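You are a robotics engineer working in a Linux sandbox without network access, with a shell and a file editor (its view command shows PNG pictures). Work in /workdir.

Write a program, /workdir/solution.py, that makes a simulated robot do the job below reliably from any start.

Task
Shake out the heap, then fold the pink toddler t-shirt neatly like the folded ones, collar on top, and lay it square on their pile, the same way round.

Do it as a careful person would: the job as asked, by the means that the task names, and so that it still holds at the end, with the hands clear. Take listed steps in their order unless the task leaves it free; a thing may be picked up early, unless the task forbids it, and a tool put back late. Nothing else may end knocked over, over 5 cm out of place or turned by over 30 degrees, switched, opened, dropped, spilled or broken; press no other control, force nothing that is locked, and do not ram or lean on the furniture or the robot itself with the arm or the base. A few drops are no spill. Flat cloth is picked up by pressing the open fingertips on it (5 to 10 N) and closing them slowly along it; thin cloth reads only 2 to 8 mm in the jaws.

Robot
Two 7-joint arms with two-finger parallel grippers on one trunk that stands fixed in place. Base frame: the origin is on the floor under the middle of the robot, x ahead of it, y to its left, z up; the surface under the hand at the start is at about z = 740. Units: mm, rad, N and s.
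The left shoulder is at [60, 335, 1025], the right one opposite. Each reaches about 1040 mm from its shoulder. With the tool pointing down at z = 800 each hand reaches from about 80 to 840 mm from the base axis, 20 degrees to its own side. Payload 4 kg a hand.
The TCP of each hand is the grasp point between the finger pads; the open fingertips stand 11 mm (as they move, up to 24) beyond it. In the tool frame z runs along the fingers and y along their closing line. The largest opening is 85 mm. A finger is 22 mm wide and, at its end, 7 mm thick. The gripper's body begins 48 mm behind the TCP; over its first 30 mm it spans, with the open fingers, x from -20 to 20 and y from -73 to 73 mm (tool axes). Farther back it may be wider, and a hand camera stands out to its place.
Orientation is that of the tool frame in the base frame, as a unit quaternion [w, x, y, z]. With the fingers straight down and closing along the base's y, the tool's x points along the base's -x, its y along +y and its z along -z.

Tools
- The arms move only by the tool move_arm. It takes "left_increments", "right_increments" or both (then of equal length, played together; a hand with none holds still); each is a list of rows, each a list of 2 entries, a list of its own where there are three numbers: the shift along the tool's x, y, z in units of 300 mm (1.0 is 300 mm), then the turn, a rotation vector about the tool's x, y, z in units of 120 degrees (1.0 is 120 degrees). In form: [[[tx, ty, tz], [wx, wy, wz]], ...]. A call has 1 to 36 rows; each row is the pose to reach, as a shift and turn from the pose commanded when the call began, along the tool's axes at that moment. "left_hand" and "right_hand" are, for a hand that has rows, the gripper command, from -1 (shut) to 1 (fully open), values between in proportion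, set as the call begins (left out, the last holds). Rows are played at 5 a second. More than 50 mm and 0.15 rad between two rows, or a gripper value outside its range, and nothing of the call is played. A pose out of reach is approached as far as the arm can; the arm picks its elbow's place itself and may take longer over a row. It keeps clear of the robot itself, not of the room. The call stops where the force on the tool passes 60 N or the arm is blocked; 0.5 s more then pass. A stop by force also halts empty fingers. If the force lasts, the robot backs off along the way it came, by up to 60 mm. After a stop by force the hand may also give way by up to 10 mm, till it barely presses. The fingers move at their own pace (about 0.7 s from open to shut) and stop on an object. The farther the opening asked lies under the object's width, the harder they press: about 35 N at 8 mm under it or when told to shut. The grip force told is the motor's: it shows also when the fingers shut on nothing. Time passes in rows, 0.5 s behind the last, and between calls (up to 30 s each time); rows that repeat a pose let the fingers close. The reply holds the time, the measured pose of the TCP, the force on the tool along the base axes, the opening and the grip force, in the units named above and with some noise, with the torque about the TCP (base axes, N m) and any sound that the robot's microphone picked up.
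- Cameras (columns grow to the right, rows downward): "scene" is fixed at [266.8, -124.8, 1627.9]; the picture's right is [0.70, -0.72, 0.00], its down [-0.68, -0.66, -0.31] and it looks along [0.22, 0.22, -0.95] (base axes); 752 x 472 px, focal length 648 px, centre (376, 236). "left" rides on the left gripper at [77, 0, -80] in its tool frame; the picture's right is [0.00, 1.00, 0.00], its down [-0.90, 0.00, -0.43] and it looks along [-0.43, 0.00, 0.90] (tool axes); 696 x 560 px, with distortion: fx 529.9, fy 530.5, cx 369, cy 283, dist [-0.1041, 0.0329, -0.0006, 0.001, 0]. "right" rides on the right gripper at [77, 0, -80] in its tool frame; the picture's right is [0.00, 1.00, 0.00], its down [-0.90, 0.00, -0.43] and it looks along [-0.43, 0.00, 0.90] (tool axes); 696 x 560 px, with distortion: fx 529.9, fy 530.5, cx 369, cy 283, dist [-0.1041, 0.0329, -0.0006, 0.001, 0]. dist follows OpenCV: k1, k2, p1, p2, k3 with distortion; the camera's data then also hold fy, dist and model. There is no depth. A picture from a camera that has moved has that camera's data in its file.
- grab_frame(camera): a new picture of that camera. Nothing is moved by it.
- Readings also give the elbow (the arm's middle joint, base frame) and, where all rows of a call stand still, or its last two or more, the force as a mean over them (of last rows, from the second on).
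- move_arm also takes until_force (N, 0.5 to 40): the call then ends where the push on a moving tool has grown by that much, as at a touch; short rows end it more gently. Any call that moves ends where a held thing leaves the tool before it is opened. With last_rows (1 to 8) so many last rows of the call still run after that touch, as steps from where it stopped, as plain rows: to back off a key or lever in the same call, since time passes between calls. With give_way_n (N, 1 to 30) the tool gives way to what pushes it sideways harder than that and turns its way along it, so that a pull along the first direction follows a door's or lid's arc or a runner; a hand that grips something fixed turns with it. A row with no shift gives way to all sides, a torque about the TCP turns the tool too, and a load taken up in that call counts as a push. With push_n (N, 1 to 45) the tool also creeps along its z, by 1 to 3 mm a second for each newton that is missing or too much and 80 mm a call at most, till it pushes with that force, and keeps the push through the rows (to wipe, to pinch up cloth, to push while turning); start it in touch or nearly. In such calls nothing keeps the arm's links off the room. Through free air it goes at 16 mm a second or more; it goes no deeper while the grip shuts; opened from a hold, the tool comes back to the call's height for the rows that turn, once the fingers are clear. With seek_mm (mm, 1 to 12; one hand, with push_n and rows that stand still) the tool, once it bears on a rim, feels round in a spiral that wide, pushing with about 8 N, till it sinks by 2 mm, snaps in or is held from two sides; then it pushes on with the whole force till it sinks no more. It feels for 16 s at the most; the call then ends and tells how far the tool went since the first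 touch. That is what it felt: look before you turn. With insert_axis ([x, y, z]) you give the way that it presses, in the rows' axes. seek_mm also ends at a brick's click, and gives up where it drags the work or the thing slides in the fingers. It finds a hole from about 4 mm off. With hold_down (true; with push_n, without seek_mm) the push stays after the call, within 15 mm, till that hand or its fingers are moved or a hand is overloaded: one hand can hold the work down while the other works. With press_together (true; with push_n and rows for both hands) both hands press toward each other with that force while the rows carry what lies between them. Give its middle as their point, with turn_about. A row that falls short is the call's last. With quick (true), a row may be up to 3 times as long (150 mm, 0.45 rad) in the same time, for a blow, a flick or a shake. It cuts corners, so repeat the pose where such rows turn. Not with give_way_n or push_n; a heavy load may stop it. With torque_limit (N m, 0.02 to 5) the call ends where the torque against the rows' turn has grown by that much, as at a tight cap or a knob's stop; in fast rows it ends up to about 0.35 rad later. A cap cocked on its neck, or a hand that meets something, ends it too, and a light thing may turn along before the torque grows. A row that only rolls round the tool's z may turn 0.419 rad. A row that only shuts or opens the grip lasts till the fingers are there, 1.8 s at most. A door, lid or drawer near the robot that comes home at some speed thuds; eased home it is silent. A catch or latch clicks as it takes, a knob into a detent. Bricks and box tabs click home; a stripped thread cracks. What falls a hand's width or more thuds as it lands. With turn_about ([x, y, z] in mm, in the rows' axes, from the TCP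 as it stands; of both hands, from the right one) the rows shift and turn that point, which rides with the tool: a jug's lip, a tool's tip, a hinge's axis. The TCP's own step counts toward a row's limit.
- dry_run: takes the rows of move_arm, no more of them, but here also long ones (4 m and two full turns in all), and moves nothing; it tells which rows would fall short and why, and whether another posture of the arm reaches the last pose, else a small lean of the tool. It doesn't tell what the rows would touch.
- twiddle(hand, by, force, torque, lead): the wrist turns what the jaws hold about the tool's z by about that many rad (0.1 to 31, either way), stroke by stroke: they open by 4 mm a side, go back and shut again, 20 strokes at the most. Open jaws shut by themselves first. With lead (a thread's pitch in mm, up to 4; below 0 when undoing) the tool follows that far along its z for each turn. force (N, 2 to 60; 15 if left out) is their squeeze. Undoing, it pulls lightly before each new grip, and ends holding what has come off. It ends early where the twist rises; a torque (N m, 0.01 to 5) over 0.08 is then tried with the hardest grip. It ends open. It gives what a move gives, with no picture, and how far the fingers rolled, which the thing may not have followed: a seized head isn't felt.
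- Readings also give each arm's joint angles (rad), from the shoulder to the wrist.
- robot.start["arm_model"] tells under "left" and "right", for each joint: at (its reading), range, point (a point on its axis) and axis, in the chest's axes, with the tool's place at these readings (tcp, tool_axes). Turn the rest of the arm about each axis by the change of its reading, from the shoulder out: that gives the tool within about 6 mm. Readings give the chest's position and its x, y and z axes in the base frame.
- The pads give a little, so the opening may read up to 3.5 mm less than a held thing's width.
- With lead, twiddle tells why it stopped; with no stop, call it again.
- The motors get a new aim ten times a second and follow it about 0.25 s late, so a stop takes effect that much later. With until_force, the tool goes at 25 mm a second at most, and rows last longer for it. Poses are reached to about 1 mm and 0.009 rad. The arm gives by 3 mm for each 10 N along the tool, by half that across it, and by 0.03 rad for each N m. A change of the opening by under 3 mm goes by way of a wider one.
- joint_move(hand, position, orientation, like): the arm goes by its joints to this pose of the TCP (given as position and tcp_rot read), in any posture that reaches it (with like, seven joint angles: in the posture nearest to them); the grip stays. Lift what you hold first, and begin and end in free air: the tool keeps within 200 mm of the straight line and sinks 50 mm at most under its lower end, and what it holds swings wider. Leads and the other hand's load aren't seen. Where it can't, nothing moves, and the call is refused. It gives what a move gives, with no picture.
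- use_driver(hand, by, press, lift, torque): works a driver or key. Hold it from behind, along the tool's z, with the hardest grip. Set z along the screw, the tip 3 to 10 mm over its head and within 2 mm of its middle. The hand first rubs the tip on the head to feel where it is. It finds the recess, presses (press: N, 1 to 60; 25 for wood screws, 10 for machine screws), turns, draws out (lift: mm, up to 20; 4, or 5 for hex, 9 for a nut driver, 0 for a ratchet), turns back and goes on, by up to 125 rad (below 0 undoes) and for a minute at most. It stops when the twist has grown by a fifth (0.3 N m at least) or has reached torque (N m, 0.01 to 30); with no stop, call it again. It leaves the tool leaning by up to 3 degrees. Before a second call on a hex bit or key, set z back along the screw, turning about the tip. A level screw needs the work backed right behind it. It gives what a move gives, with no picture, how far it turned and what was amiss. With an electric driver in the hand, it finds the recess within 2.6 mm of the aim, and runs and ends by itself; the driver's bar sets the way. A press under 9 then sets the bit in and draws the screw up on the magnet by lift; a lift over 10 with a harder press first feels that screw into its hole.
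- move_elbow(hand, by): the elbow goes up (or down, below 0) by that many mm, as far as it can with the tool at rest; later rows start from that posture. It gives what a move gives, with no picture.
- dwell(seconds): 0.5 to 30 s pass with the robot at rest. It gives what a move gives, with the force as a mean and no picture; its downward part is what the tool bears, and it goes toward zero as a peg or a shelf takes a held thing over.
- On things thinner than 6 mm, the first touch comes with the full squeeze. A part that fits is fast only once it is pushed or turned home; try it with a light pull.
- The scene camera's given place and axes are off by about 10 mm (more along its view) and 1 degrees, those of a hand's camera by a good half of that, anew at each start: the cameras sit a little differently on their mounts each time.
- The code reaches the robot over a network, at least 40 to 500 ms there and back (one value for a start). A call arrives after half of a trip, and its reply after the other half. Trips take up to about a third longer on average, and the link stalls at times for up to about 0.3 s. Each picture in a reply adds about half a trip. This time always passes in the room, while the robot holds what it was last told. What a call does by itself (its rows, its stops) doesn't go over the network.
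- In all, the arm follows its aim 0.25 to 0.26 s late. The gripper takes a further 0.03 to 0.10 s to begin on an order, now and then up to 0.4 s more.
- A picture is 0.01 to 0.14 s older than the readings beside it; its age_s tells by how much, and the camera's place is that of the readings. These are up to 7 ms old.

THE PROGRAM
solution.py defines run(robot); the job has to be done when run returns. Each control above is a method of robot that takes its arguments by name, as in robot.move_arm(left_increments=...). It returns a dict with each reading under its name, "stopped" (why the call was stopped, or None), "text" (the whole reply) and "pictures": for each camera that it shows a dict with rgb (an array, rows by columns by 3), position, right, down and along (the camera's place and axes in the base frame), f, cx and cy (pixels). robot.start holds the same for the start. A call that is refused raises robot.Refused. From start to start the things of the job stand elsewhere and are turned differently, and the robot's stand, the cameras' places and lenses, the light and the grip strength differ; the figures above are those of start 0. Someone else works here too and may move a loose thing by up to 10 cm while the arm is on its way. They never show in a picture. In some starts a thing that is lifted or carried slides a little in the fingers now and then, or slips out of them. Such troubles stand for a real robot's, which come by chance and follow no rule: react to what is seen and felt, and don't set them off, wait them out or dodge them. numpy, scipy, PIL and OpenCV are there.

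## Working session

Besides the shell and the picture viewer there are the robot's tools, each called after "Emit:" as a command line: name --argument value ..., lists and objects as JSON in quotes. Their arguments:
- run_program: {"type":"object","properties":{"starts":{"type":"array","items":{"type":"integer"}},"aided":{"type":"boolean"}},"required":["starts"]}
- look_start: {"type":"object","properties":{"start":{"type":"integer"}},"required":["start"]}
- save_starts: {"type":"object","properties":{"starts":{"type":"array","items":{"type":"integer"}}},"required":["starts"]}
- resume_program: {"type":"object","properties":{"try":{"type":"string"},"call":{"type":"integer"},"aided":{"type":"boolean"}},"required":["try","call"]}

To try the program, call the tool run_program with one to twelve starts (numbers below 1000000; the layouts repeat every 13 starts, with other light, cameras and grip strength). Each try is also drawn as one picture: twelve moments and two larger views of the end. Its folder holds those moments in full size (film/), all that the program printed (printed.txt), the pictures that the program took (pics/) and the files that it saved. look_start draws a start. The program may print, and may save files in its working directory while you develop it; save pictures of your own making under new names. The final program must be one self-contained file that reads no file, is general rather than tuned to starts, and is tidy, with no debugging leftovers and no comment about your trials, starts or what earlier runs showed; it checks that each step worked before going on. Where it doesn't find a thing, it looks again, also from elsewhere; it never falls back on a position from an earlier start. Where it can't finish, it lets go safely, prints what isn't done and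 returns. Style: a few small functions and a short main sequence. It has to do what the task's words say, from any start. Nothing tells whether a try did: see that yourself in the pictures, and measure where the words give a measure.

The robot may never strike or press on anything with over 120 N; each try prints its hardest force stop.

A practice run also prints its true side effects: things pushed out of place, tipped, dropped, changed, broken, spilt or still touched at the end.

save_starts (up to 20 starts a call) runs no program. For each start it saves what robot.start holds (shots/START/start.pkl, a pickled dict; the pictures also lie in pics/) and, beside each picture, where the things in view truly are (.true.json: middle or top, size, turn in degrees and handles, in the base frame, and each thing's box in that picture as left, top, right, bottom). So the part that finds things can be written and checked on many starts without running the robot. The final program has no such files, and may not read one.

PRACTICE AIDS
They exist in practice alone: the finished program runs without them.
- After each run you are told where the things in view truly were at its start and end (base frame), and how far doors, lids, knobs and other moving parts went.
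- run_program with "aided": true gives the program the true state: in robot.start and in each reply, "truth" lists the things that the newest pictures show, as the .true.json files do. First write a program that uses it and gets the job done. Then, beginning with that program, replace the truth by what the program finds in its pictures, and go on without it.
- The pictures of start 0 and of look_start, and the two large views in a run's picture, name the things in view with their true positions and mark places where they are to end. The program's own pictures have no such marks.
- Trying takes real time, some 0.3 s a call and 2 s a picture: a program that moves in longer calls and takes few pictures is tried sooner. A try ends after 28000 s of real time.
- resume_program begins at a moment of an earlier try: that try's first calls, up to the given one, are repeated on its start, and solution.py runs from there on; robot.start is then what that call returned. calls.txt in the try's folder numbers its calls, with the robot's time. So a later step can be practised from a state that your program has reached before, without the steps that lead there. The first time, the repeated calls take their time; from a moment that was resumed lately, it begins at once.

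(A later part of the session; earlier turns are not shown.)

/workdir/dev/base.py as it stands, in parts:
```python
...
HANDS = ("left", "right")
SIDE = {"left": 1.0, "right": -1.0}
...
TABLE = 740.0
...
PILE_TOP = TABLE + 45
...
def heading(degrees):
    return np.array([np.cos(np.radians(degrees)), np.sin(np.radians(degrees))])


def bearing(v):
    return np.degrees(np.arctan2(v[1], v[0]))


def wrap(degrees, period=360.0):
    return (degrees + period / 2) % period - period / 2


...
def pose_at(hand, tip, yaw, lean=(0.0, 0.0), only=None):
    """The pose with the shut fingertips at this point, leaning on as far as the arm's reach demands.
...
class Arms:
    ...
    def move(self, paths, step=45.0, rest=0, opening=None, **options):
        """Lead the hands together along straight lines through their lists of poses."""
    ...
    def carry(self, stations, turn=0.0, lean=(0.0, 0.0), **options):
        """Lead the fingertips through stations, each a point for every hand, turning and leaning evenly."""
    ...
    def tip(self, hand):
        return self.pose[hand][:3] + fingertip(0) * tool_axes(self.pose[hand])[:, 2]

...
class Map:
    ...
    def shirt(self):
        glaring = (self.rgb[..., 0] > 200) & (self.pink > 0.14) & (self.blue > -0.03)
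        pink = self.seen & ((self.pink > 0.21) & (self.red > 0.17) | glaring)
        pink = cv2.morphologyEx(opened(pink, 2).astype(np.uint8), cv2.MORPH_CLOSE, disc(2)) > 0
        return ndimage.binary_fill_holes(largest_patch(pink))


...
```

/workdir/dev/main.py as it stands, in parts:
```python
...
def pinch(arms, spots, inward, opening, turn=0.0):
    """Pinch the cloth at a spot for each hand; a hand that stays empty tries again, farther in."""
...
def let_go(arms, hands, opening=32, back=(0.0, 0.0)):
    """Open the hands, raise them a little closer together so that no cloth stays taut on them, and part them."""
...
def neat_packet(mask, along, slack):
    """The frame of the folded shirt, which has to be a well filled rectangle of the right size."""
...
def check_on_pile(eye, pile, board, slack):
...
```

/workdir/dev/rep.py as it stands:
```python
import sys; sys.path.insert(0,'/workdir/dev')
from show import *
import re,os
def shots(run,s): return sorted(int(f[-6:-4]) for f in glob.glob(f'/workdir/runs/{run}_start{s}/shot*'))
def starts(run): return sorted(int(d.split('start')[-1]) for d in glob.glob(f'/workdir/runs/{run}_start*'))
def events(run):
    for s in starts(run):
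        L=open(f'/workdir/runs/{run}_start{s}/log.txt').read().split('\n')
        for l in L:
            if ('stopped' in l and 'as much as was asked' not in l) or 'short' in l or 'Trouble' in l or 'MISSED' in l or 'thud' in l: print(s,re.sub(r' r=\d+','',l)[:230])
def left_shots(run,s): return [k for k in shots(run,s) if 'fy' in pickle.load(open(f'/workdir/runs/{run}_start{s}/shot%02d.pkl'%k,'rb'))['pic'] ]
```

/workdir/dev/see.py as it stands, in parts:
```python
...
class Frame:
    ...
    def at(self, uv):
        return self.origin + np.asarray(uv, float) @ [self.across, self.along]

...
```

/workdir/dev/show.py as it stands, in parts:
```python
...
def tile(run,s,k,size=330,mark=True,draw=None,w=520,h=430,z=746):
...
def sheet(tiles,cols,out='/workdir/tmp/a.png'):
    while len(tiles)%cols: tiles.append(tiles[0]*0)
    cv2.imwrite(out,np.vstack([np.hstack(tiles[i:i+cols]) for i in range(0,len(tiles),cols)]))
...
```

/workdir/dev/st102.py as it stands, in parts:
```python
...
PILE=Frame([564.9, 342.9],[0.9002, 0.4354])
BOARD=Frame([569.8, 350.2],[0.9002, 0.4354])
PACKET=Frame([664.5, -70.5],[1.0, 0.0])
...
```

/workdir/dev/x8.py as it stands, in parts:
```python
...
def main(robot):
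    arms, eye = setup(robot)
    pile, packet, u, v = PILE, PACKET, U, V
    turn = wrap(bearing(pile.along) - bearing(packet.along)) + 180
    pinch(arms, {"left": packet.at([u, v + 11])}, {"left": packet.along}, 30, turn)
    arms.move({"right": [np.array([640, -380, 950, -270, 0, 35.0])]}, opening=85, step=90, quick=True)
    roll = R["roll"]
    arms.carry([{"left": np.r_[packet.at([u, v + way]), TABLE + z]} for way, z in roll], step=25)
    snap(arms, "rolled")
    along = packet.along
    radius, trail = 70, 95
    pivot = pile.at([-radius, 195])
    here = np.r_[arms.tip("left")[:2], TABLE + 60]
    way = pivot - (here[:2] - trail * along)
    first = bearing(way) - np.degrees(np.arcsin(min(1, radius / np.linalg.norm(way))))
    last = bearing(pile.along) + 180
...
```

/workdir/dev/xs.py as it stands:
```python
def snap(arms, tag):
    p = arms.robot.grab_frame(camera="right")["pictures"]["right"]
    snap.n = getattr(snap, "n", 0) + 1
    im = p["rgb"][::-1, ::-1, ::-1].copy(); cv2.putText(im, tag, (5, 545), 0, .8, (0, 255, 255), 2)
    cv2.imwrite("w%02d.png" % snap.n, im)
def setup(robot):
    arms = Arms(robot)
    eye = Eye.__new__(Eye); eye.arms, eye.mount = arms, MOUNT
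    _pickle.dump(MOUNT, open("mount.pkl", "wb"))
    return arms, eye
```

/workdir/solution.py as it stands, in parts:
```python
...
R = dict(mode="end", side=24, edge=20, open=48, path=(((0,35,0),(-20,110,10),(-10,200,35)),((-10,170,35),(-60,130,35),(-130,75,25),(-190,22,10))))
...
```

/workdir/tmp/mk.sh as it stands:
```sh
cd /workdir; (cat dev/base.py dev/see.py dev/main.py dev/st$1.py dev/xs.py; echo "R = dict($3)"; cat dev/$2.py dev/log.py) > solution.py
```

View /workdir/tmp/a.png

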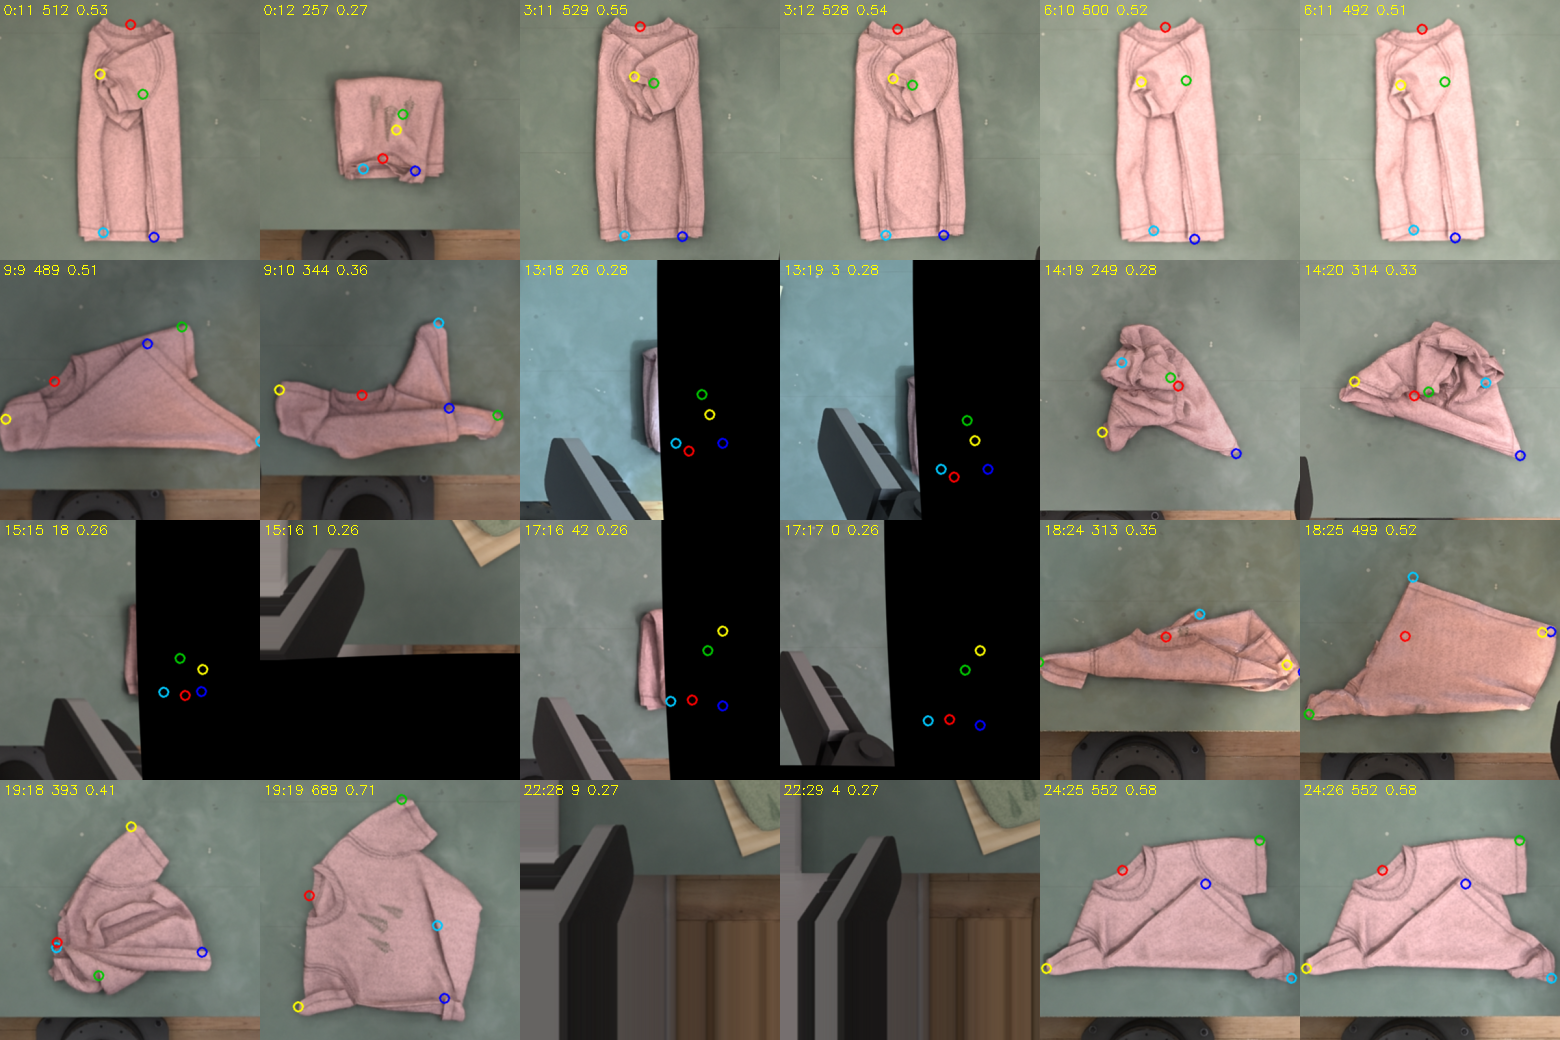

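```bash
cd /workdir; for s in 13 15 17 22; do echo == $s; grep -E "^strip|^packet|^final|MISS|PRINT|fold_in_half|half" runs/010_start$s/log.txt | cut -c1-150 | tail -8; done; awk '/^def fold_in_half/,/^def neat/' runs/010_start13/solution.py | head -30; python3 - <<'E'
import sys; sys.path.insert(0,'/workdir/dev')
from rep import *
T=[]
for r,ss in (('010',(13,15,17,22)),):
  for s in ss:
        ks=shots(r,s)
        for k in ks[-6:-4]+ks[-2:]: T.append(tile(r,s,k,330,mark=True,w=340,h=320,z=750 if k!=ks[-1] else 797))
for k in (12,14): T.append(tile('009',0,k,330,mark=True,w=340,h=320,z=750 if k==12 else 797))
sheet(T,4)
E
```

```text
== 13
strip [161. 346.] [159. 160. 156. 150. 151.] [-1.  0.  0. -1. -3.]
#182 fold<fold_in_half t=361.2 r=1864 | l [458, -16, 784] F[0.3, -0.7, 1.1] w1.8 e102 | r [469, -132, 781] F[-0.8, -0.9, 1.7] w3.6 e-240 
packet [509. -77.] 3 [168. 174.] 0.92
packet [633. 327.] -7 [164. 170.] 0.92
final [8. 6.] 7 318
PRINT The shirt lies folded on the pile.
== 15
strip [156. 346.] [155. 155. 153. 151. 155.] [-0.  0.  2.  2. -0.]
#135 fold<fold_in_half t=290.9 r=1371 | l [446, -4, 785] F[-0.7, 0.6, 0.5] w3.8 e114 | r [441, -127, 782] F[0.0, 0.9, 1.0] w2.8 e-229 
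packet [497. -69.] -2 [159. 171.] 0.91
packet [626. 363.] 28 [158. 166.] 0.94
final [1. 4.] -4 603
PRINT The shirt lies folded on the pile.
== 17
strip [162. 345.] [162. 157. 152. 148. 147.] [-0. -0. -1. -5. -8.]
#123 fold<fold_in_half t=260.1 r=1336 | l [452, -13, 784] F[0.2, -0.2, -0.1] w2.7 e82 | r [448, -125, 784] F[0.2, 0.8, 0.4] w1.5 e-231 
packet [509. -63.] 0 [165. 161.] 0.94
packet [654. 353.] -16 [167. 169.] 0.93
final [-2.  9.] -2 755
PRINT The shirt lies folded on the pile.
== 22
PRINT Trouble: the first side lies crooked
strip [157. 344.] [156. 154. 149. 146. 147.] [-0.  1.  1.  4.  5.]
MISSED ['right']
#256 fold<fold_in_half t=496.2 r=2342 | l [450, -14, 784] F[-0.4, -0.9, 0.1] w1.8 e99 | r [458, -129, 783] F[-0.2, -0.7, 1.3] w3.3 e-163 
packet [500. -82.] 0 [168. 179.] 0.87
packet [536. 357.] 15 [178. 175.] 0.85
final [ 3. 14.] -5 778
PRINT The shirt lies folded on the pile.
def fold_in_half(arms, frame, mask):
    """Fold the hem up to the collar."""
    uv = frame.of(points_of(mask))
    end = 1 if V["way"] == "collar" else -1
    line = uv[:, 1].max() - FOLDED_SIZE[1] + end * 11
    spots, goals = {}, {}
    for hand in HANDS:
        u = reach_of(uv, 0, SIDE[hand], 280 if end > 0 else 40) - SIDE[hand] * 19
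        v = reach_of(uv, 1, end, u, 4) - end * (13 if end > 0 else 10)
        spots[hand], goals[hand] = frame.at([u, v]), frame.at([u, 2 * line - v])
    fold(arms, spots, goals, 30, 24)


def neat_packet(mask, along, slack):
```

View /workdir/tmp/a.png

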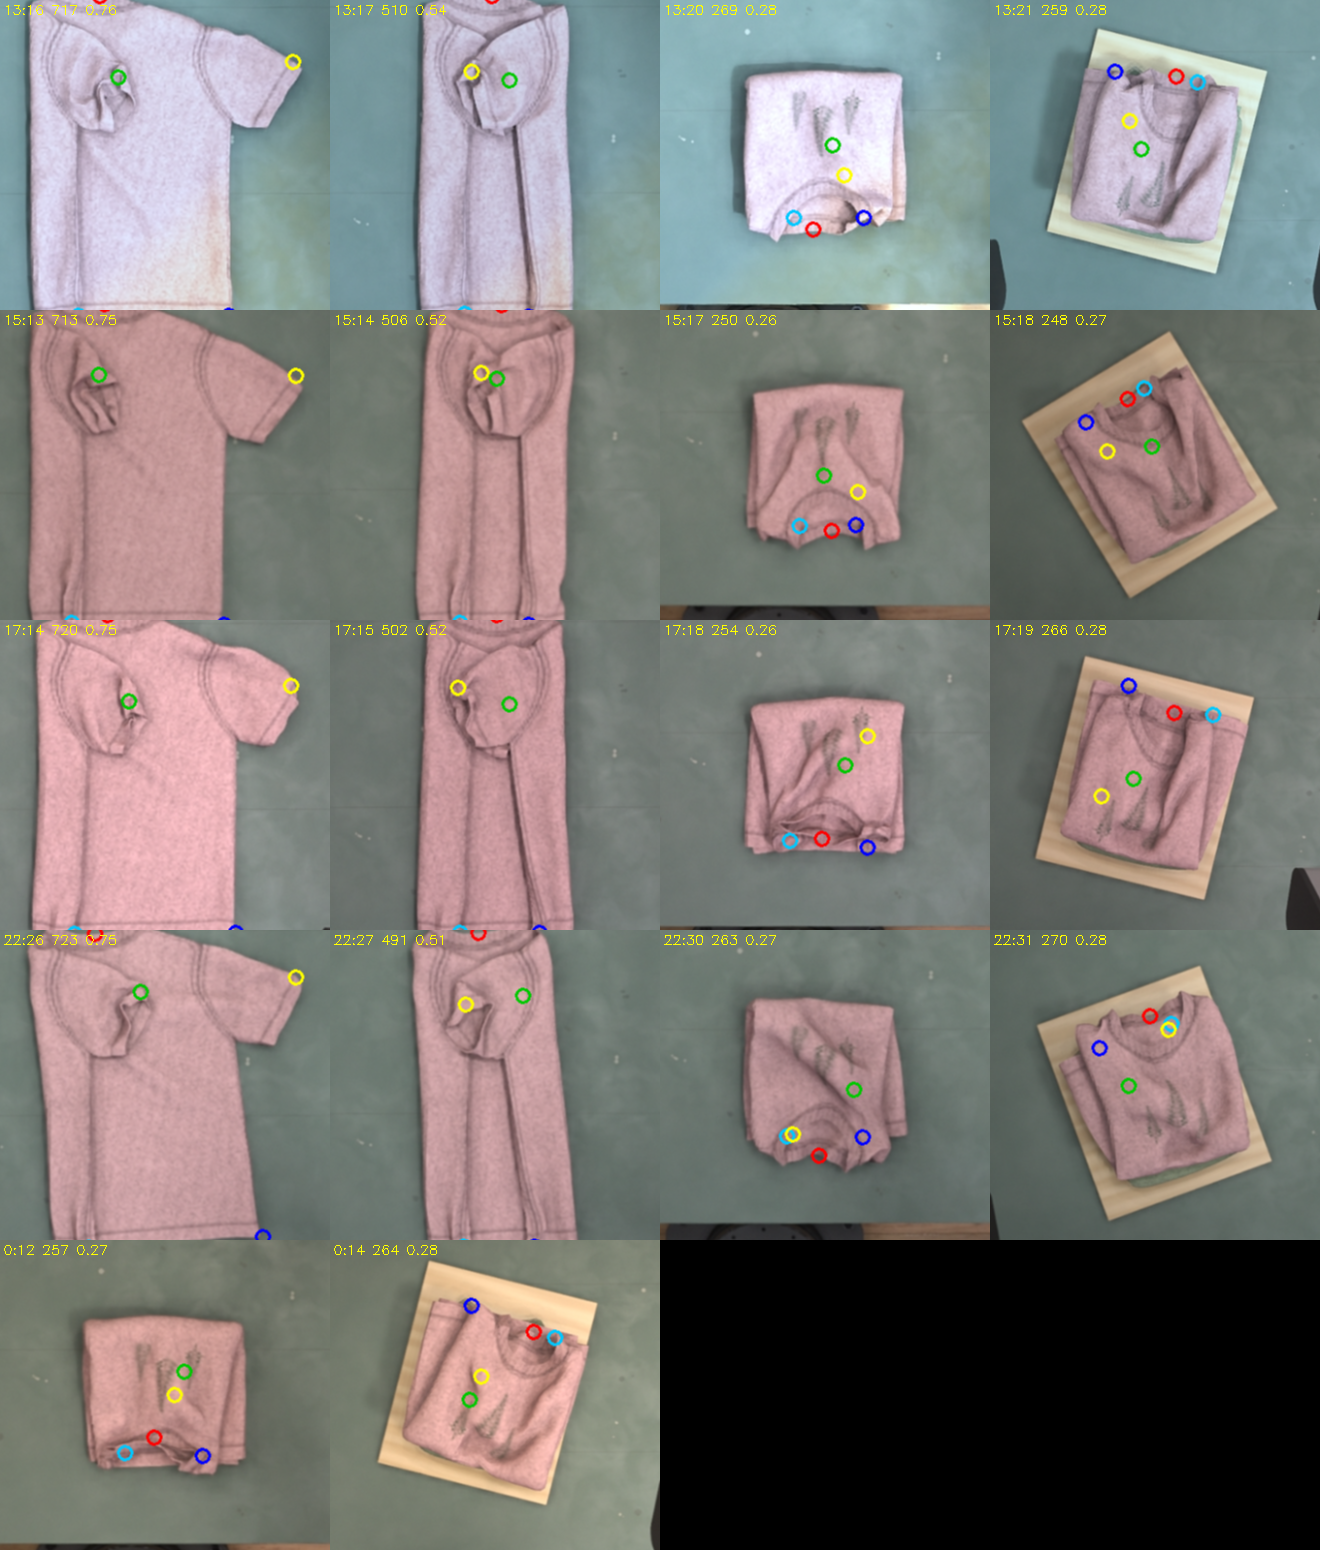

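```bash
cd /workdir; cat > dev/x7.py <<'E'
def main(robot):
    arms, eye = setup(robot)
    pile, packet, u, v = PILE, PACKET, U, V
    if R.get("two"):
        pinch(arms, {h: packet.at([u + SIDE[h] * R["two"], v + R["edge"]]) for h in HANDS}, {h: packet.along for h in HANDS}, R["open"])
        st = lambda way, z: {h: np.r_[packet.at([u + SIDE[h] * R["two"], v + way]), TABLE + z] for h in HANDS}
    else:
        pinch(arms, {"left": packet.at([u, v + R["edge"]])}, {"left": packet.along}, R["open"], 210)
        st = lambda way, z: {"left": np.r_[packet.at([u, v + way]), TABLE + z]}
    arms.carry([st(*p) for p in ((0, 30), (-120, 50))], step=25)
    arms.carry([st(*p) for p in R["path"]], step=R["step"], **R.get("opt", {}))
    arms.carry([st(215, 15)], step=20)
    let_go(arms, HANDS if R.get("two") else ["left"], 30)
    _, mask = eye.shirt(TABLE + 12)
    neat_packet(mask, (1, 0), 9)
run = main
E
bash tmp/mk.sh 102 x7 'edge=10, open=30, step=20, path=((-100, 110), (-30, 150), (40, 150), (110, 115), (170, 60))'
```

```text
(no output)
```

Emit:
resume_program --try "029_start102" --call 127 --aided true

```text
start 102: the program ran to its end; ended at 298 s after 11 calls; force stops 0; side effects: none; picture: runs/037_start102/film.png
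truly, at the start (base frame, mm): pink toddler t-shirt middle [510.0, -29.0, 761.0], its own corners (two of the hem, then the upper outer ends) [[507.0, 56.0, 743.0], [435.0, 25.0, 743.0], [431.0, -50.0, 741.0], [588.0, -10.0, 741.0]], the middle of its top edge [474.0, -67.0, 741.0], 25% lying open; folded toddler t-shirt middle [569.0, 343.0, 776.0], turned -63.0 degrees; folded toddler t-shirt middle [574.0, 354.0, 756.0], turned -66.0 degrees; shirt board middle [572.0, 349.0, 743.0], turned -64.0 degrees
truly, at the end (base frame, mm): pink toddler t-shirt middle [726.0, -72.0, 756.0], its own corners (two of the hem, then the upper outer ends) [[654.0, -107.0, 752.0], [654.0, -31.0, 751.0], [720.0, -74.0, 764.0], [704.0, -77.0, 747.0]], the middle of its top edge [648.0, -72.0, 742.0], 28% lying open
```

```bash
cd /workdir; bash tmp/mk.sh 102 x7 'two=55, edge=10, open=30, step=35, path=((-110, 120), (-60, 182), (0, 185), (60, 155), (130, 105), (185, 55))'
```

```text
(no output)
```

Emit:
resume_program --try "029_start102" --call 127 --aided true

```text
start 102: the program ran to its end; ended at 296 s after 11 calls; force stops 0; side effects: none; picture: runs/038_start102/film.png
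truly, at the start (base frame, mm): pink toddler t-shirt middle [510.0, -29.0, 761.0], its own corners (two of the hem, then the upper outer ends) [[507.0, 56.0, 743.0], [435.0, 25.0, 743.0], [431.0, -50.0, 741.0], [588.0, -10.0, 741.0]], the middle of its top edge [474.0, -67.0, 741.0], 25% lying open; folded toddler t-shirt middle [569.0, 343.0, 776.0], turned -63.0 degrees; folded toddler t-shirt middle [574.0, 354.0, 756.0], turned -66.0 degrees; shirt board middle [572.0, 349.0, 743.0], turned -64.0 degrees
truly, at the end (base frame, mm): pink toddler t-shirt middle [731.0, -69.0, 754.0], its own corners (two of the hem, then the upper outer ends) [[682.0, -119.0, 747.0], [697.0, 39.0, 751.0], [704.0, -61.0, 761.0], [709.0, -69.0, 746.0]], the middle of its top edge [629.0, -85.0, 742.0], 34% lying open
```

```bash
cd /workdir; bash tmp/mk.sh 102 x7 'edge=10, open=30, step=145, opt=dict(quick=True), path=((-90, 130), (20, 170), (140, 110), (190, 50))'
```

```text
(no output)
```

Emit:
resume_program --try "029_start102" --call 127 --aided true

```text
start 102: the program ran to its end; ended at 297 s after 13 calls; force stops 0; side effects: none; picture: runs/039_start102/film.png
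truly, at the start (base frame, mm): pink toddler t-shirt middle [510.0, -29.0, 761.0], its own corners (two of the hem, then the upper outer ends) [[507.0, 56.0, 743.0], [435.0, 25.0, 743.0], [431.0, -50.0, 741.0], [588.0, -10.0, 741.0]], the middle of its top edge [474.0, -67.0, 741.0], 25% lying open; folded toddler t-shirt middle [569.0, 343.0, 776.0], turned -63.0 degrees; folded toddler t-shirt middle [574.0, 354.0, 756.0], turned -66.0 degrees; shirt board middle [572.0, 349.0, 743.0], turned -64.0 degrees
truly, at the end (base frame, mm): pink toddler t-shirt middle [726.0, -73.0, 754.0], its own corners (two of the hem, then the upper outer ends) [[663.0, -146.0, 741.0], [678.0, 33.0, 755.0], [704.0, -71.0, 762.0], [696.0, -79.0, 745.0]], the middle of its top edge [643.0, -56.0, 742.0], 32% lying open
```

```bash
cd /workdir; python3 tmp/v.py 3 1
```

```text
037 edge=10, open=30, step=20, path=((-100, 110), (-30, 150), (40, 150), (110, 115), (170, 60))
   pinch {'left': [588.0, -70.0, 764.0, 90.0, 0.0, 0.0]}
   shot01 [[654, -107, 12], [654, -31, 11], [720, -74, 24], [704, -77, 7], [648, -72, 2]] gap 76 24 top 41
   packet [718. -72.] 0 [165. 185.] 0.89
038 two=55, edge=10, open=30, step=35, path=((-110, 120), (-60, 182), (0, 185), (60, 155), (130, 105), (185, 55))
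   pinch {'left': [588.0, -13.0, 764.0, 270.0, 0.0, -5.0], 'right': [588.0, -127.0, 764.0, -270.0, 0.0, 5.0]} 46
   shot01 [[682, -119, 7], [697, 39, 11], [704, -61, 21], [709, -69, 6], [629, -85, 2]] gap 159 18 top 35
   packet [716. -57.] 5 [200. 206.] 0.8
039 edge=10, open=30, step=145, opt=dict(quick=True), path=((-90, 130), (20, 170), (140, 110), (190, 50))
   pinch {'left': [588.0, -70.0, 764.0, 90.0, 0.0, 0.0]}
   shot01 [[663, -146, 1], [678, 33, 15], [704, -71, 22], [696, -79, 5], [643, -56, 2]] gap 180 20 top 41
   packet [723. -75.] -14 [195. 197.] 0.8
```

View /workdir/tmp/a.png

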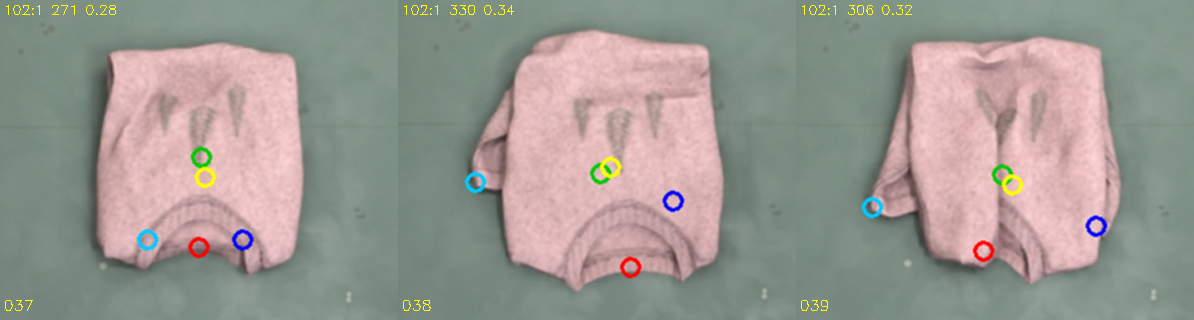

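```bash
cd /workdir; bash tmp/mk.sh 102 x7 'edge=10, open=30, step=20, path=((-100, 105), (-30, 135), (40, 135), (110, 105), (170, 55))'
```

```text
(no output)
```

Emit:
resume_program --try "029_start102" --call 127 --aided true

```text
start 102: the program ran to its end; ended at 298 s after 12 calls; force stops 0; side effects: none; picture: runs/040_start102/film.png
truly, at the start (base frame, mm): pink toddler t-shirt middle [510.0, -29.0, 761.0], its own corners (two of the hem, then the upper outer ends) [[507.0, 56.0, 743.0], [435.0, 25.0, 743.0], [431.0, -50.0, 741.0], [588.0, -10.0, 741.0]], the middle of its top edge [474.0, -67.0, 741.0], 25% lying open; folded toddler t-shirt middle [569.0, 343.0, 776.0], turned -63.0 degrees; folded toddler t-shirt middle [574.0, 354.0, 756.0], turned -66.0 degrees; shirt board middle [572.0, 349.0, 743.0], turned -64.0 degrees
truly, at the end (base frame, mm): pink toddler t-shirt middle [730.0, -77.0, 755.0], its own corners (two of the hem, then the upper outer ends) [[658.0, -110.0, 752.0], [654.0, -48.0, 750.0], [732.0, -77.0, 762.0], [720.0, -79.0, 745.0]], the middle of its top edge [644.0, -81.0, 742.0], 28% lying open
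```

```bash
cd /workdir; bash tmp/mk.sh 102 x7 'edge=10, open=30, step=20, path=((-100, 115), (-30, 163), (40, 163), (110, 125), (170, 65))'
```

```text
(no output)
```

Emit:
resume_program --try "029_start102" --call 127 --aided true

```text
start 102: the program ran to its end; ended at 300 s after 12 calls; force stops 0; side effects: none; picture: runs/041_start102/film.png
truly, at the start (base frame, mm): pink toddler t-shirt middle [510.0, -29.0, 761.0], its own corners (two of the hem, then the upper outer ends) [[507.0, 56.0, 743.0], [435.0, 25.0, 743.0], [431.0, -50.0, 741.0], [588.0, -10.0, 741.0]], the middle of its top edge [474.0, -67.0, 741.0], 25% lying open; folded toddler t-shirt middle [569.0, 343.0, 776.0], turned -63.0 degrees; folded toddler t-shirt middle [574.0, 354.0, 756.0], turned -66.0 degrees; shirt board middle [572.0, 349.0, 743.0], turned -64.0 degrees
truly, at the end (base frame, mm): pink toddler t-shirt middle [723.0, -70.0, 756.0], its own corners (two of the hem, then the upper outer ends) [[665.0, -120.0, 742.0], [666.0, 20.0, 746.0], [705.0, -52.0, 757.0], [695.0, -83.0, 748.0]], the middle of its top edge [642.0, -51.0, 742.0], 31% lying open
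```

```bash
cd /workdir; sed -i 's/v + 11/v + 10/; s/for way, z in roll\], step=25/for way, z in roll], step=20/' dev/x8.py; bash tmp/mk.sh 102 x8 'roll=((0, 30), (-120, 50), (-100, 110), (-30, 150), (40, 150), (110, 115), (170, 60)), top=100, climb=(((70,90),),((25,95),),((-18,75),),((-52,46),(-76,24),(-70,14)))'
```

```text
(no output)
```

Emit:
resume_program --try "029_start102" --call 127 --aided true

```text
start 102: the program ran to its end; ended at 325 s after 29 calls; force stops 0; side effects: none; picture: runs/042_start102/film.png
truly, at the start (base frame, mm): pink toddler t-shirt middle [510.0, -29.0, 761.0], its own corners (two of the hem, then the upper outer ends) [[507.0, 56.0, 743.0], [435.0, 25.0, 743.0], [431.0, -50.0, 741.0], [588.0, -10.0, 741.0]], the middle of its top edge [474.0, -67.0, 741.0], 25% lying open; folded toddler t-shirt middle [569.0, 343.0, 776.0], turned -63.0 degrees; folded toddler t-shirt middle [574.0, 354.0, 756.0], turned -66.0 degrees; shirt board middle [572.0, 349.0, 743.0], turned -64.0 degrees
truly, at the end (base frame, mm): pink toddler t-shirt middle [561.0, 339.0, 801.0], its own corners (two of the hem, then the upper outer ends) [[615.0, 413.0, 797.0], [643.0, 337.0, 794.0], [565.0, 341.0, 808.0], [581.0, 346.0, 791.0]], the middle of its top edge [637.0, 375.0, 788.0], 29% lying open; folded toddler t-shirt middle [569.0, 343.0, 776.0], turned -63.0 degrees; folded toddler t-shirt middle [574.0, 354.0, 756.0], turned -66.0 degrees; shirt board middle [572.0, 349.0, 743.0], turned -64.0 degrees
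```

```bash
cd /workdir; python3 tmp/v.py 3 1
```

```text
040 edge=10, open=30, step=20, path=((-100, 105), (-30, 135), (40, 135), (110, 105), (170, 55))
   pinch {'left': [588.0, -70.0, 764.0, 90.0, 0.0, 0.0]}
   shot01 [[658, -110, 12], [654, -48, 10], [732, -77, 22], [720, -79, 5], [644, -81, 2]] gap 62 21 top 52
   packet [721. -77.] 1 [169. 185.] 0.89
041 edge=10, open=30, step=20, path=((-100, 115), (-30, 163), (40, 163), (110, 125), (170, 65))
   pinch {'left': [588.0, -70.0, 764.0, 90.0, 0.0, 0.0]}
   shot01 [[665, -120, 2], [666, 20, 6], [705, -52, 17], [695, -83, 8], [642, -51, 2]] gap 140 34 top 43
   packet [713. -60.] 0 [196. 192.] 0.8
042 roll=((0, 30), (-120, 50), (-100, 110), (-30, 150), (40, 150), (110, 115), (170, 60)), top=100, climb=(((70,90),),((25,95),),((-18,75),),((-52,46),(-76,24),(-70,14)))
   pinch {'left': [588.0, -70.0, 764.0, 90.0, 0.0, 0.0]}
   shot01 [[616, -100, 13], [622, -39, 11], [689, -73, 25], [678, -74, 7], [604, -74, 2]] gap 61 21 top 83
   shot02 [[866, 290, 12], [808, 315, 10], [862, 367, 25], [861, 356, 8], [833, 287, 2]] gap 63 20 top 87
   shot03 [[864, 410, 12], [815, 370, 9], [794, 442, 25], [802, 435, 8], [852, 379, 2]] gap 63 20 top 80
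   shot04 [[741, 449, 9], [753, 385, 8], [689, 398, 34], [689, 399, 14], [772, 424, 2]] gap 65 20 top 111
   shot05 [[691, 438, 8], [710, 363, 8], [663, 387, 63], [655, 383, 40], [722, 407, 2]] gap 77 25 top 144
   shot06 [[665, 431, 21], [688, 359, 24], [637, 375, 82], [639, 374, 58], [677, 390, 13]] gap 76 24 top 150
   shot07 [[651, 425, 41], [672, 349, 48], [606, 361, 77], [613, 362, 54], [669, 384, 32]] gap 79 24 top 136
   shot08 [[615, 413, 57], [642, 337, 54], [565, 341, 68], [581, 346, 51], [637, 375, 48]] gap 81 24 top 98
   shot09 [[615, 413, 57], [643, 337, 54], [565, 341, 68], [581, 346, 51], [637, 375, 48]] gap 81 24 top 89
   packet [564. 341.] 22 [172. 181.] 0.89
   final [-1. -2.] -4
```

View /workdir/tmp/a.png

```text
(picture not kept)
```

```bash
cd /workdir; cat > dev/x10.py <<'E'
def main(robot):
    arms, eye = setup(robot)
    pile, packet, u, v = PILE, PACKET, U, V
    turn = wrap(bearing(pile.along) - bearing(packet.along)) + 180
    pinch(arms, {"left": packet.at([u, v + 10])}, {"left": packet.along}, 30, turn)
    arms.carry([{"left": np.r_[packet.at([u, v + way]), TABLE + z]} for way, z in R["roll"]], step=20)
    along = packet.along
    radius, trail = 70, 95
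    pivot = pile.at([-radius, 195])
    here = np.r_[arms.tip("left")[:2], TABLE + 60]
    way = pivot - (here[:2] - trail * along)
    first = bearing(way) - np.degrees(np.arcsin(min(1, radius / np.linalg.norm(way))))
    last = bearing(pile.along) + 180

    def on_bend(angle):
        z = np.interp(last - angle, [0, 50], [R["top"], 60])
        return np.r_[pivot + radius * heading(angle - 90) + trail * heading(angle), TABLE + z]

    arms.carry([{"left": here + (on_bend(first) - here) * 0.3}], first - bearing(along), step=25)
    arms.carry([{"left": on_bend(first)}], step=25)
    arms.carry([{"left": on_bend(angle)} for angle in np.linspace(first, last, 11)[1:]], last - first, step=25)
    arms.carry([{"left": np.r_[pile.at([0, vv]), PILE_TOP + z]} for vv, z in R["climb"]], step=15)
    let_go(arms, ["left"], 30, -40 * pile.along)
    check_on_pile(eye, pile, BOARD, 3)
    yaw = 180 + bearing(pile.along)
    for vv in R["pat"]:
        at = lambda z: pose_at("left", np.r_[pile.at([0, vv]), PILE_TOP + z], yaw)
        arms.move({"left": [at(90), at(45)]}, opening=85)
        arms.move({"left": [at(-30)]}, step=8, until_force=4)
        arms.move({"left": [at(90)]})
    check_on_pile(eye, pile, BOARD, 3)
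run = main
E
bash tmp/mk.sh 102 x10 'roll=((0, 30), (-120, 50), (-100, 100), (-30, 122), (40, 122), (110, 100), (170, 60)), top=100, climb=((70,90),(25,95),(-18,75),(-52,46),(-76,24),(-70,14)), pat=(-55,-20)'
```

```text
(no output)
```

Emit:
resume_program --try "029_start102" --call 127 --aided true

```text
start 102: the program ran to its end; ended at 326 s after 22 calls; force stops 0; side effects: none; picture: runs/043_start102/film.png
truly, at the start (base frame, mm): pink toddler t-shirt middle [510.0, -29.0, 761.0], its own corners (two of the hem, then the upper outer ends) [[507.0, 56.0, 743.0], [435.0, 25.0, 743.0], [431.0, -50.0, 741.0], [588.0, -10.0, 741.0]], the middle of its top edge [474.0, -67.0, 741.0], 25% lying open; folded toddler t-shirt middle [569.0, 343.0, 776.0], turned -63.0 degrees; folded toddler t-shirt middle [574.0, 354.0, 756.0], turned -66.0 degrees; shirt board middle [572.0, 349.0, 743.0], turned -64.0 degrees
truly, at the end (base frame, mm): pink toddler t-shirt middle [559.0, 337.0, 799.0], its own corners (two of the hem, then the upper outer ends) [[615.0, 398.0, 797.0], [639.0, 339.0, 797.0], [558.0, 336.0, 807.0], [570.0, 340.0, 792.0]], the middle of its top edge [638.0, 372.0, 788.0], 30% lying open; folded toddler t-shirt middle [569.0, 343.0, 776.0], turned -63.0 degrees; folded toddler t-shirt middle [574.0, 354.0, 756.0], turned -66.0 degrees; shirt board middle [572.0, 349.0, 743.0], turned -64.0 degrees
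```

```bash
cd /workdir; python3 tmp/v.py 1 2; tail -22 $(ls -d runs/* | tail -1)/log.txt | cut -c1-200
```

```text
043 roll=((0, 30), (-120, 50), (-100, 100), (-30, 122), (40, 122), (110, 100), (170, 60)), top=100, climb=((70,90),(25,95),(-18,75),(-52,46),(-76,24),(-70,14)), pat=(-55,-20)
   pinch {'left': [588.0, -70.0, 764.0, 90.0, 0.0, 0.0]}
   shot01 [[616, 399, 58], [639, 339, 56], [559, 336, 69], [570, 340, 51], [640, 372, 48]] gap 64 21 top 92
   packet [565. 339.] 22 [167. 181.] 0.89
   final [-3. -2.] -4
   shot02 [[615, 398, 57], [639, 339, 57], [558, 336, 67], [570, 340, 52], [638, 372, 48]] gap 64 20 top 76
   packet [563. 339.] 22 [168. 183.] 0.9
   final [-3. -3.] -4
#7 main<run t=295.2 r=141 | l [866, 422, 821] F[-0.3, -1.3, -0.2] w3.1 e427 
#8 main<run t=299.8 r=180 | l [655, 388, 864] F[1.0, 0.5, 0.0] w3.1 e386 
#9 main<run t=304.3 r=221 | l [503, 311, 824] F[0.4, -0.1, 0.8] w3.1 e348 
#10 let_go<main t=305.6 r=233 | l [503, 311, 824] F[-0.4, 0.4, -0.2] w30.0 e348 
#11 let_go<main t=307.2 r=243 | l [465, 354, 944] F[0.4, 1.0, 0.1] w30.6 e361 
#12 check_on_pile<main t=309.8 r=247 | l [534, 351, 1149] F[1.3, 0.8, -0.3] w84.9 e490 | r [500, -480, 1001] F[0.5, -0.4, 0.7] w85.3 e-576 
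#13 check_on_pile<main<run shot01 (0.28, [[616.0, 399.0, 798.0], [639.0, 339.0, 796.0], [559.0, 336.0, 809.0], [570.0, 340.0, 791.0]], [640.0, 372.0, 788.0], 832.0)
packet [565. 339.] 22 [167. 181.] 0.89
final [-3. -2.] -4
print 821.0381
#14 main<run t=312.9 r=254 | l [515, 317, 854] F[-0.4, -0.4, -0.5] w84.9 e497 
#15 main<run t=315.9 r=283 | l [516, 318, 807] F[0.5, -0.5, 3.5] w84.9 e491 stopped in row 8 (left hand): the force on the tool changed by as much as was asked; the commanded pose now lies on the row'
#16 main<run t=317.2 r=299 | l [515, 319, 898] F[0.8, 0.6, 0.5] w84.9 e491 
#17 main<run t=318.4 r=301 | l [546, 334, 852] F[-0.5, 0.0, -1.0] w84.9 e501 
#18 main<run t=321.4 r=321 | l [548, 334, 807] F[-0.2, 0.3, 2.8] w84.9 e500 stopped in row 8 (left hand): the force on the tool changed by as much as was asked; the commanded pose now lies on the row'
#19 main<run t=322.6 r=330 | l [546, 336, 898] F[-0.4, 0.8, -0.6] w84.9 e497 
#20 check_on_pile<main t=324.2 r=332 | l [531, 350, 1152] F[1.1, 1.1, -0.2] w84.9 e474 | r [500, -480, 1000] F[-0.8, 0.5, 0.0] w85.3 e-576 
#21 check_on_pile<main t=325.5 r=333 
#22 check_on_pile<main<run shot02 (0.3, [[615.0, 398.0, 797.0], [639.0, 339.0, 797.0], [558.0, 336.0, 807.0], [570.0, 340.0, 792.0]], [638.0, 372.0, 788.0], 816.0)
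packet [563. 339.] 22 [168. 183.] 0.9
final [-3. -3.] -4
print 976.4131
```

View /workdir/tmp/a.png

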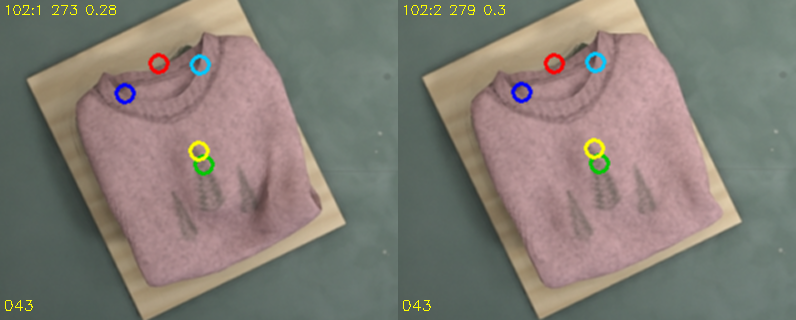

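```bash
cd /workdir; python3 - <<'E'
import sys; sys.path.insert(0,'/workdir/dev')
from rep import *
T=[]
for s,ks in ((1039,(7,8)),(101,(11,12)),(104,(11,12)),(107,(9,10,11,12,13)),(106,(24,)),(111,(31,32,33,34,35,37))):
    for k in ks: T.append(tile('029',s,k,260,w=600,h=560))
sheet(T,6)
E
awk '/shot07/,/shot08/' runs/029_start1039/log.txt | cut -c1-210; awk '/shot11/,/shot12/' runs/029_start104/log.txt | cut -c1-210
```

```text
#45 shirt<spread<fold_and_stack shot07 (0.79, [[657.0, -204.0, 753.0], [680.0, 44.0, 744.0], [443.0, 102.0, 748.0], [472.0, -236.0, 748.0]], [415.0, -40.0, 766.0], 778.0)
area 772.34 hem [668.0, -81.0] share 0.73 front False ['one', 'tips']
pinch {'left': [672.0, 26.0, 764.0, 266.0, 0.0, 0.0], 'right': [656.0, -188.0, 764.0, -94.0, 0.0, 0.0]} 68
#46 pinch<hang_by_two t=96.3 r=695 | l [677, 22, 851] F[-0.4, 0.1, 0.4] w28.4 e103 | r [653, -185, 846] F[0.7, 0.4, -0.7] w27.7 e-293 
#47 pinch<hang_by_two t=97.7 r=697 
#48 pinch<hang_by_two t=101.8 r=710 | l [676, 25, 769] F[-0.1, -0.3, -0.1] w28.4 e94 | r [659, -190, 768] F[0.2, -0.6, 1.2] w27.7 e-289 
#49 press_and_close<pinch t=103.1 r=725 | l [676, 25, 766] F[-0.9, -0.6, 5.7] w28.8 e91 | r [660, -190, 766] F[-1.9, -0.1, 6.7] w28.4 e-292 
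#50 press_and_close<pinch t=104.5 r=742 | l [676, 24, 766] F[0.0, -1.0, 5.8] w1.1 e91 | r [660, -189, 766] F[-0.5, 0.9, 6.1] w1.6 e-291 
#51 lift<hang_by_two t=108.3 r=776 | l [674, 26, 832] F[0.1, -0.7, 0.4] w1.1 e102 | r [660, -190, 833] F[0.1, 0.0, 0.3] w1.6 e-297 
#52 hang_by_two<open_further t=111.9 r=812 | l [664, -58, 1146] F[0.7, -0.5, -1.1] w1.1 e180 | r [465, -77, 1148] F[0.6, -0.9, 0.1] w1.6 e-291 
#53 hang_by_two<open_further t=114.0 r=830 | l [687, -58, 1147] F[-2.0, -0.4, 0.5] w1.1 e184 | r [442, -77, 1148] F[3.7, 0.0, -1.3] w1.6 e-296 stopped in row 7 (right hand): the force on the tool changed by as 
#54 hang_by_two<open_further t=115.0 r=837 | l [684, -60, 1145] F[-2.1, 0.2, -0.5] w1.1 e182 | r [447, -76, 1147] F[2.0, 0.1, -0.2] w1.6 e-297 
#55 shake<hang_by_two t=117.0 r=854 | l [685, -57, 1146] F[-0.9, 0.4, -0.4] w1.1 e182 | r [447, -78, 1150] F[0.5, -0.1, -0.9] w1.6 e-291 
#56 shake<hang_by_two t=118.3 r=864 
#57 hang_by_two<open_further t=120.2 r=881 | l [687, 90, 1116] F[-0.4, -0.2, -1.0] w1.1 e236 | r [448, 78, 1117] F[0.6, 0.0, 0.0] w1.6 e-213 
#58 hang_by_two<open_further t=123.4 r=919 | l [691, -284, 771] F[-2.1, 0.5, 0.5] w1.1 e48 | r [450, -298, 770] F[1.9, -0.1, 0.7] w1.6 e-394 
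#59 let_go<hang_by_two t=124.7 r=935 | l [691, -284, 774] F[0.0, 0.8, 1.3] w34.9 e49 | r [450, -299, 770] F[0.4, 0.2, 0.8] w34.7 e-394 
#60 let_go<hang_by_two t=126.8 r=954 | l [682, -224, 936] F[-0.7, 0.2, 0.4] w34.9 e93 | r [453, -359, 943] F[0.2, -1.1, 0.3] w34.7 e-382 
#61 shirt<spread t=129.5 r=983 | l [517, -48, 1237] F[0.4, 0.7, 0.5] w85.4 e154 | r [500, -480, 998] F[0.2, 0.5, 0.3] w85.4 e-384 
#62 shirt<spread t=130.9 r=984 
#63 shirt<spread<fold_and_stack shot08 (0.36, [[660.0, -262.0, 742.0], [700.0, -148.0, 756.0], [626.0, -243.0, 746.0], [476.0, -139.0, 746.0]], [685.0, -111.0, 742.0], 810.0)
#68 shirt<spread<fold_and_stack shot11 (0.63, [[638.0, -214.0, 746.0], [678.0, 24.0, 748.0], [448.0, 118.0, 750.0], [447.0, -259.0, 741.0]], [533.0, -69.0, 746.0], 765.0)
area 617.18 hem [656.0, -94.0] share 0.66 front False ['one', 'tips', 'tips']
pinch {'left': [671.0, 9.0, 764.0, 261.0, 0.0, 0.0], 'right': [635.0, -197.0, 764.0, -99.0, 0.0, 0.0]} 63
#69 pinch<hang_by_two t=133.7 r=1082 | l [675, 6, 850] F[0.5, 0.4, -0.3] w27.8 e169 | r [632, -196, 842] F[0.2, 0.3, -0.1] w28.2 e-330 
#70 pinch<hang_by_two t=135.0 r=1083 
#71 pinch<hang_by_two t=139.0 r=1101 | l [673, 9, 768] F[-0.6, -0.7, -0.1] w27.8 e169 | r [637, -197, 772] F[-0.1, 0.3, -1.1] w28.2 e-321 
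#72 press_and_close<pinch t=140.1 r=1116 | l [674, 8, 766] F[-0.9, 0.1, 5.9] w28.3 e167 | r [637, -197, 766] F[-0.3, 0.1, 3.0] w28.6 e-326 
#73 press_and_close<pinch t=141.3 r=1128 | l [674, 8, 766] F[-1.4, 0.0, 5.5] w28.3 e167 | r [637, -197, 766] F[-0.7, -0.6, 6.4] w28.6 e-325 
#74 press_and_close<pinch t=142.5 r=1142 | l [674, 8, 766] F[-1.8, 0.4, 6.2] w2.0 e169 | r [637, -196, 766] F[-0.2, 1.5, 5.1] w2.2 e-323 
#75 lift<hang_by_two t=146.0 r=1185 | l [673, 9, 832] F[0.2, -0.3, 0.3] w2.0 e170 | r [638, -197, 833] F[-0.1, -0.8, -0.4] w2.2 e-327 
#76 hang_by_two<open_further t=149.2 r=1218 | l [663, -58, 1146] F[-0.1, 0.5, -0.5] w2.0 e252 | r [467, -75, 1148] F[0.4, -0.3, -1.2] w2.2 e-302 
#77 hang_by_two<open_further t=151.1 r=1233 | l [683, -60, 1145] F[-2.8, 0.1, -0.4] w2.0 e256 | r [445, -76, 1148] F[2.9, 0.0, -0.4] w2.2 e-309 stopped in row 7 (left hand): the force on the tool changed by as 
#78 hang_by_two<open_further t=151.9 r=1238 | l [680, -60, 1146] F[-1.1, -0.4, 0.1] w2.0 e249 | r [451, -74, 1149] F[1.4, 0.3, 0.1] w2.2 e-310 
#79 shake<hang_by_two t=153.8 r=1252 | l [682, -60, 1144] F[-2.3, 0.2, -0.6] w2.0 e247 | r [452, -72, 1147] F[1.2, 0.2, -0.1] w2.2 e-307 
#80 shake<hang_by_two t=155.1 r=1259 
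#81 hang_by_two<open_further t=156.8 r=1270 | l [683, 90, 1117] F[-1.0, 1.0, -0.3] w2.0 e307 | r [450, 80, 1117] F[1.5, -0.3, 0.2] w2.2 e-228 
#82 hang_by_two<open_further t=160.6 r=1296 | l [679, -284, 774] F[-0.5, 0.0, 0.2] w2.0 e94 | r [455, -303, 776] F[0.9, 0.0, -0.2] w2.2 e-423 
#83 let_go<hang_by_two t=162.5 r=1310 | l [678, -285, 773] F[0.6, 0.2, 2.0] w35.0 e96 | r [454, -304, 776] F[-0.3, 0.4, -0.2] w35.1 e-424 
#84 let_go<hang_by_two t=165.0 r=1333 | l [681, -226, 939] F[-0.1, -0.5, 0.1] w35.0 e150 | r [460, -360, 942] F[0.4, -0.2, 0.0] w35.1 e-405 
#85 shirt<spread t=167.0 r=1353 | l [519, -49, 1240] F[0.4, 0.0, 0.0] w85.1 e195 | r [500, -481, 1001] F[-0.2, 0.2, -0.1] w85.5 e-413 
#86 shirt<spread<fold_and_stack shot12 (0.38, [[659.0, -253.0, 762.0], [661.0, -53.0, 755.0], [638.0, -273.0, 742.0], [478.0, -154.0, 751.0]], [692.0, -122.0, 742.0], 796.0)
```

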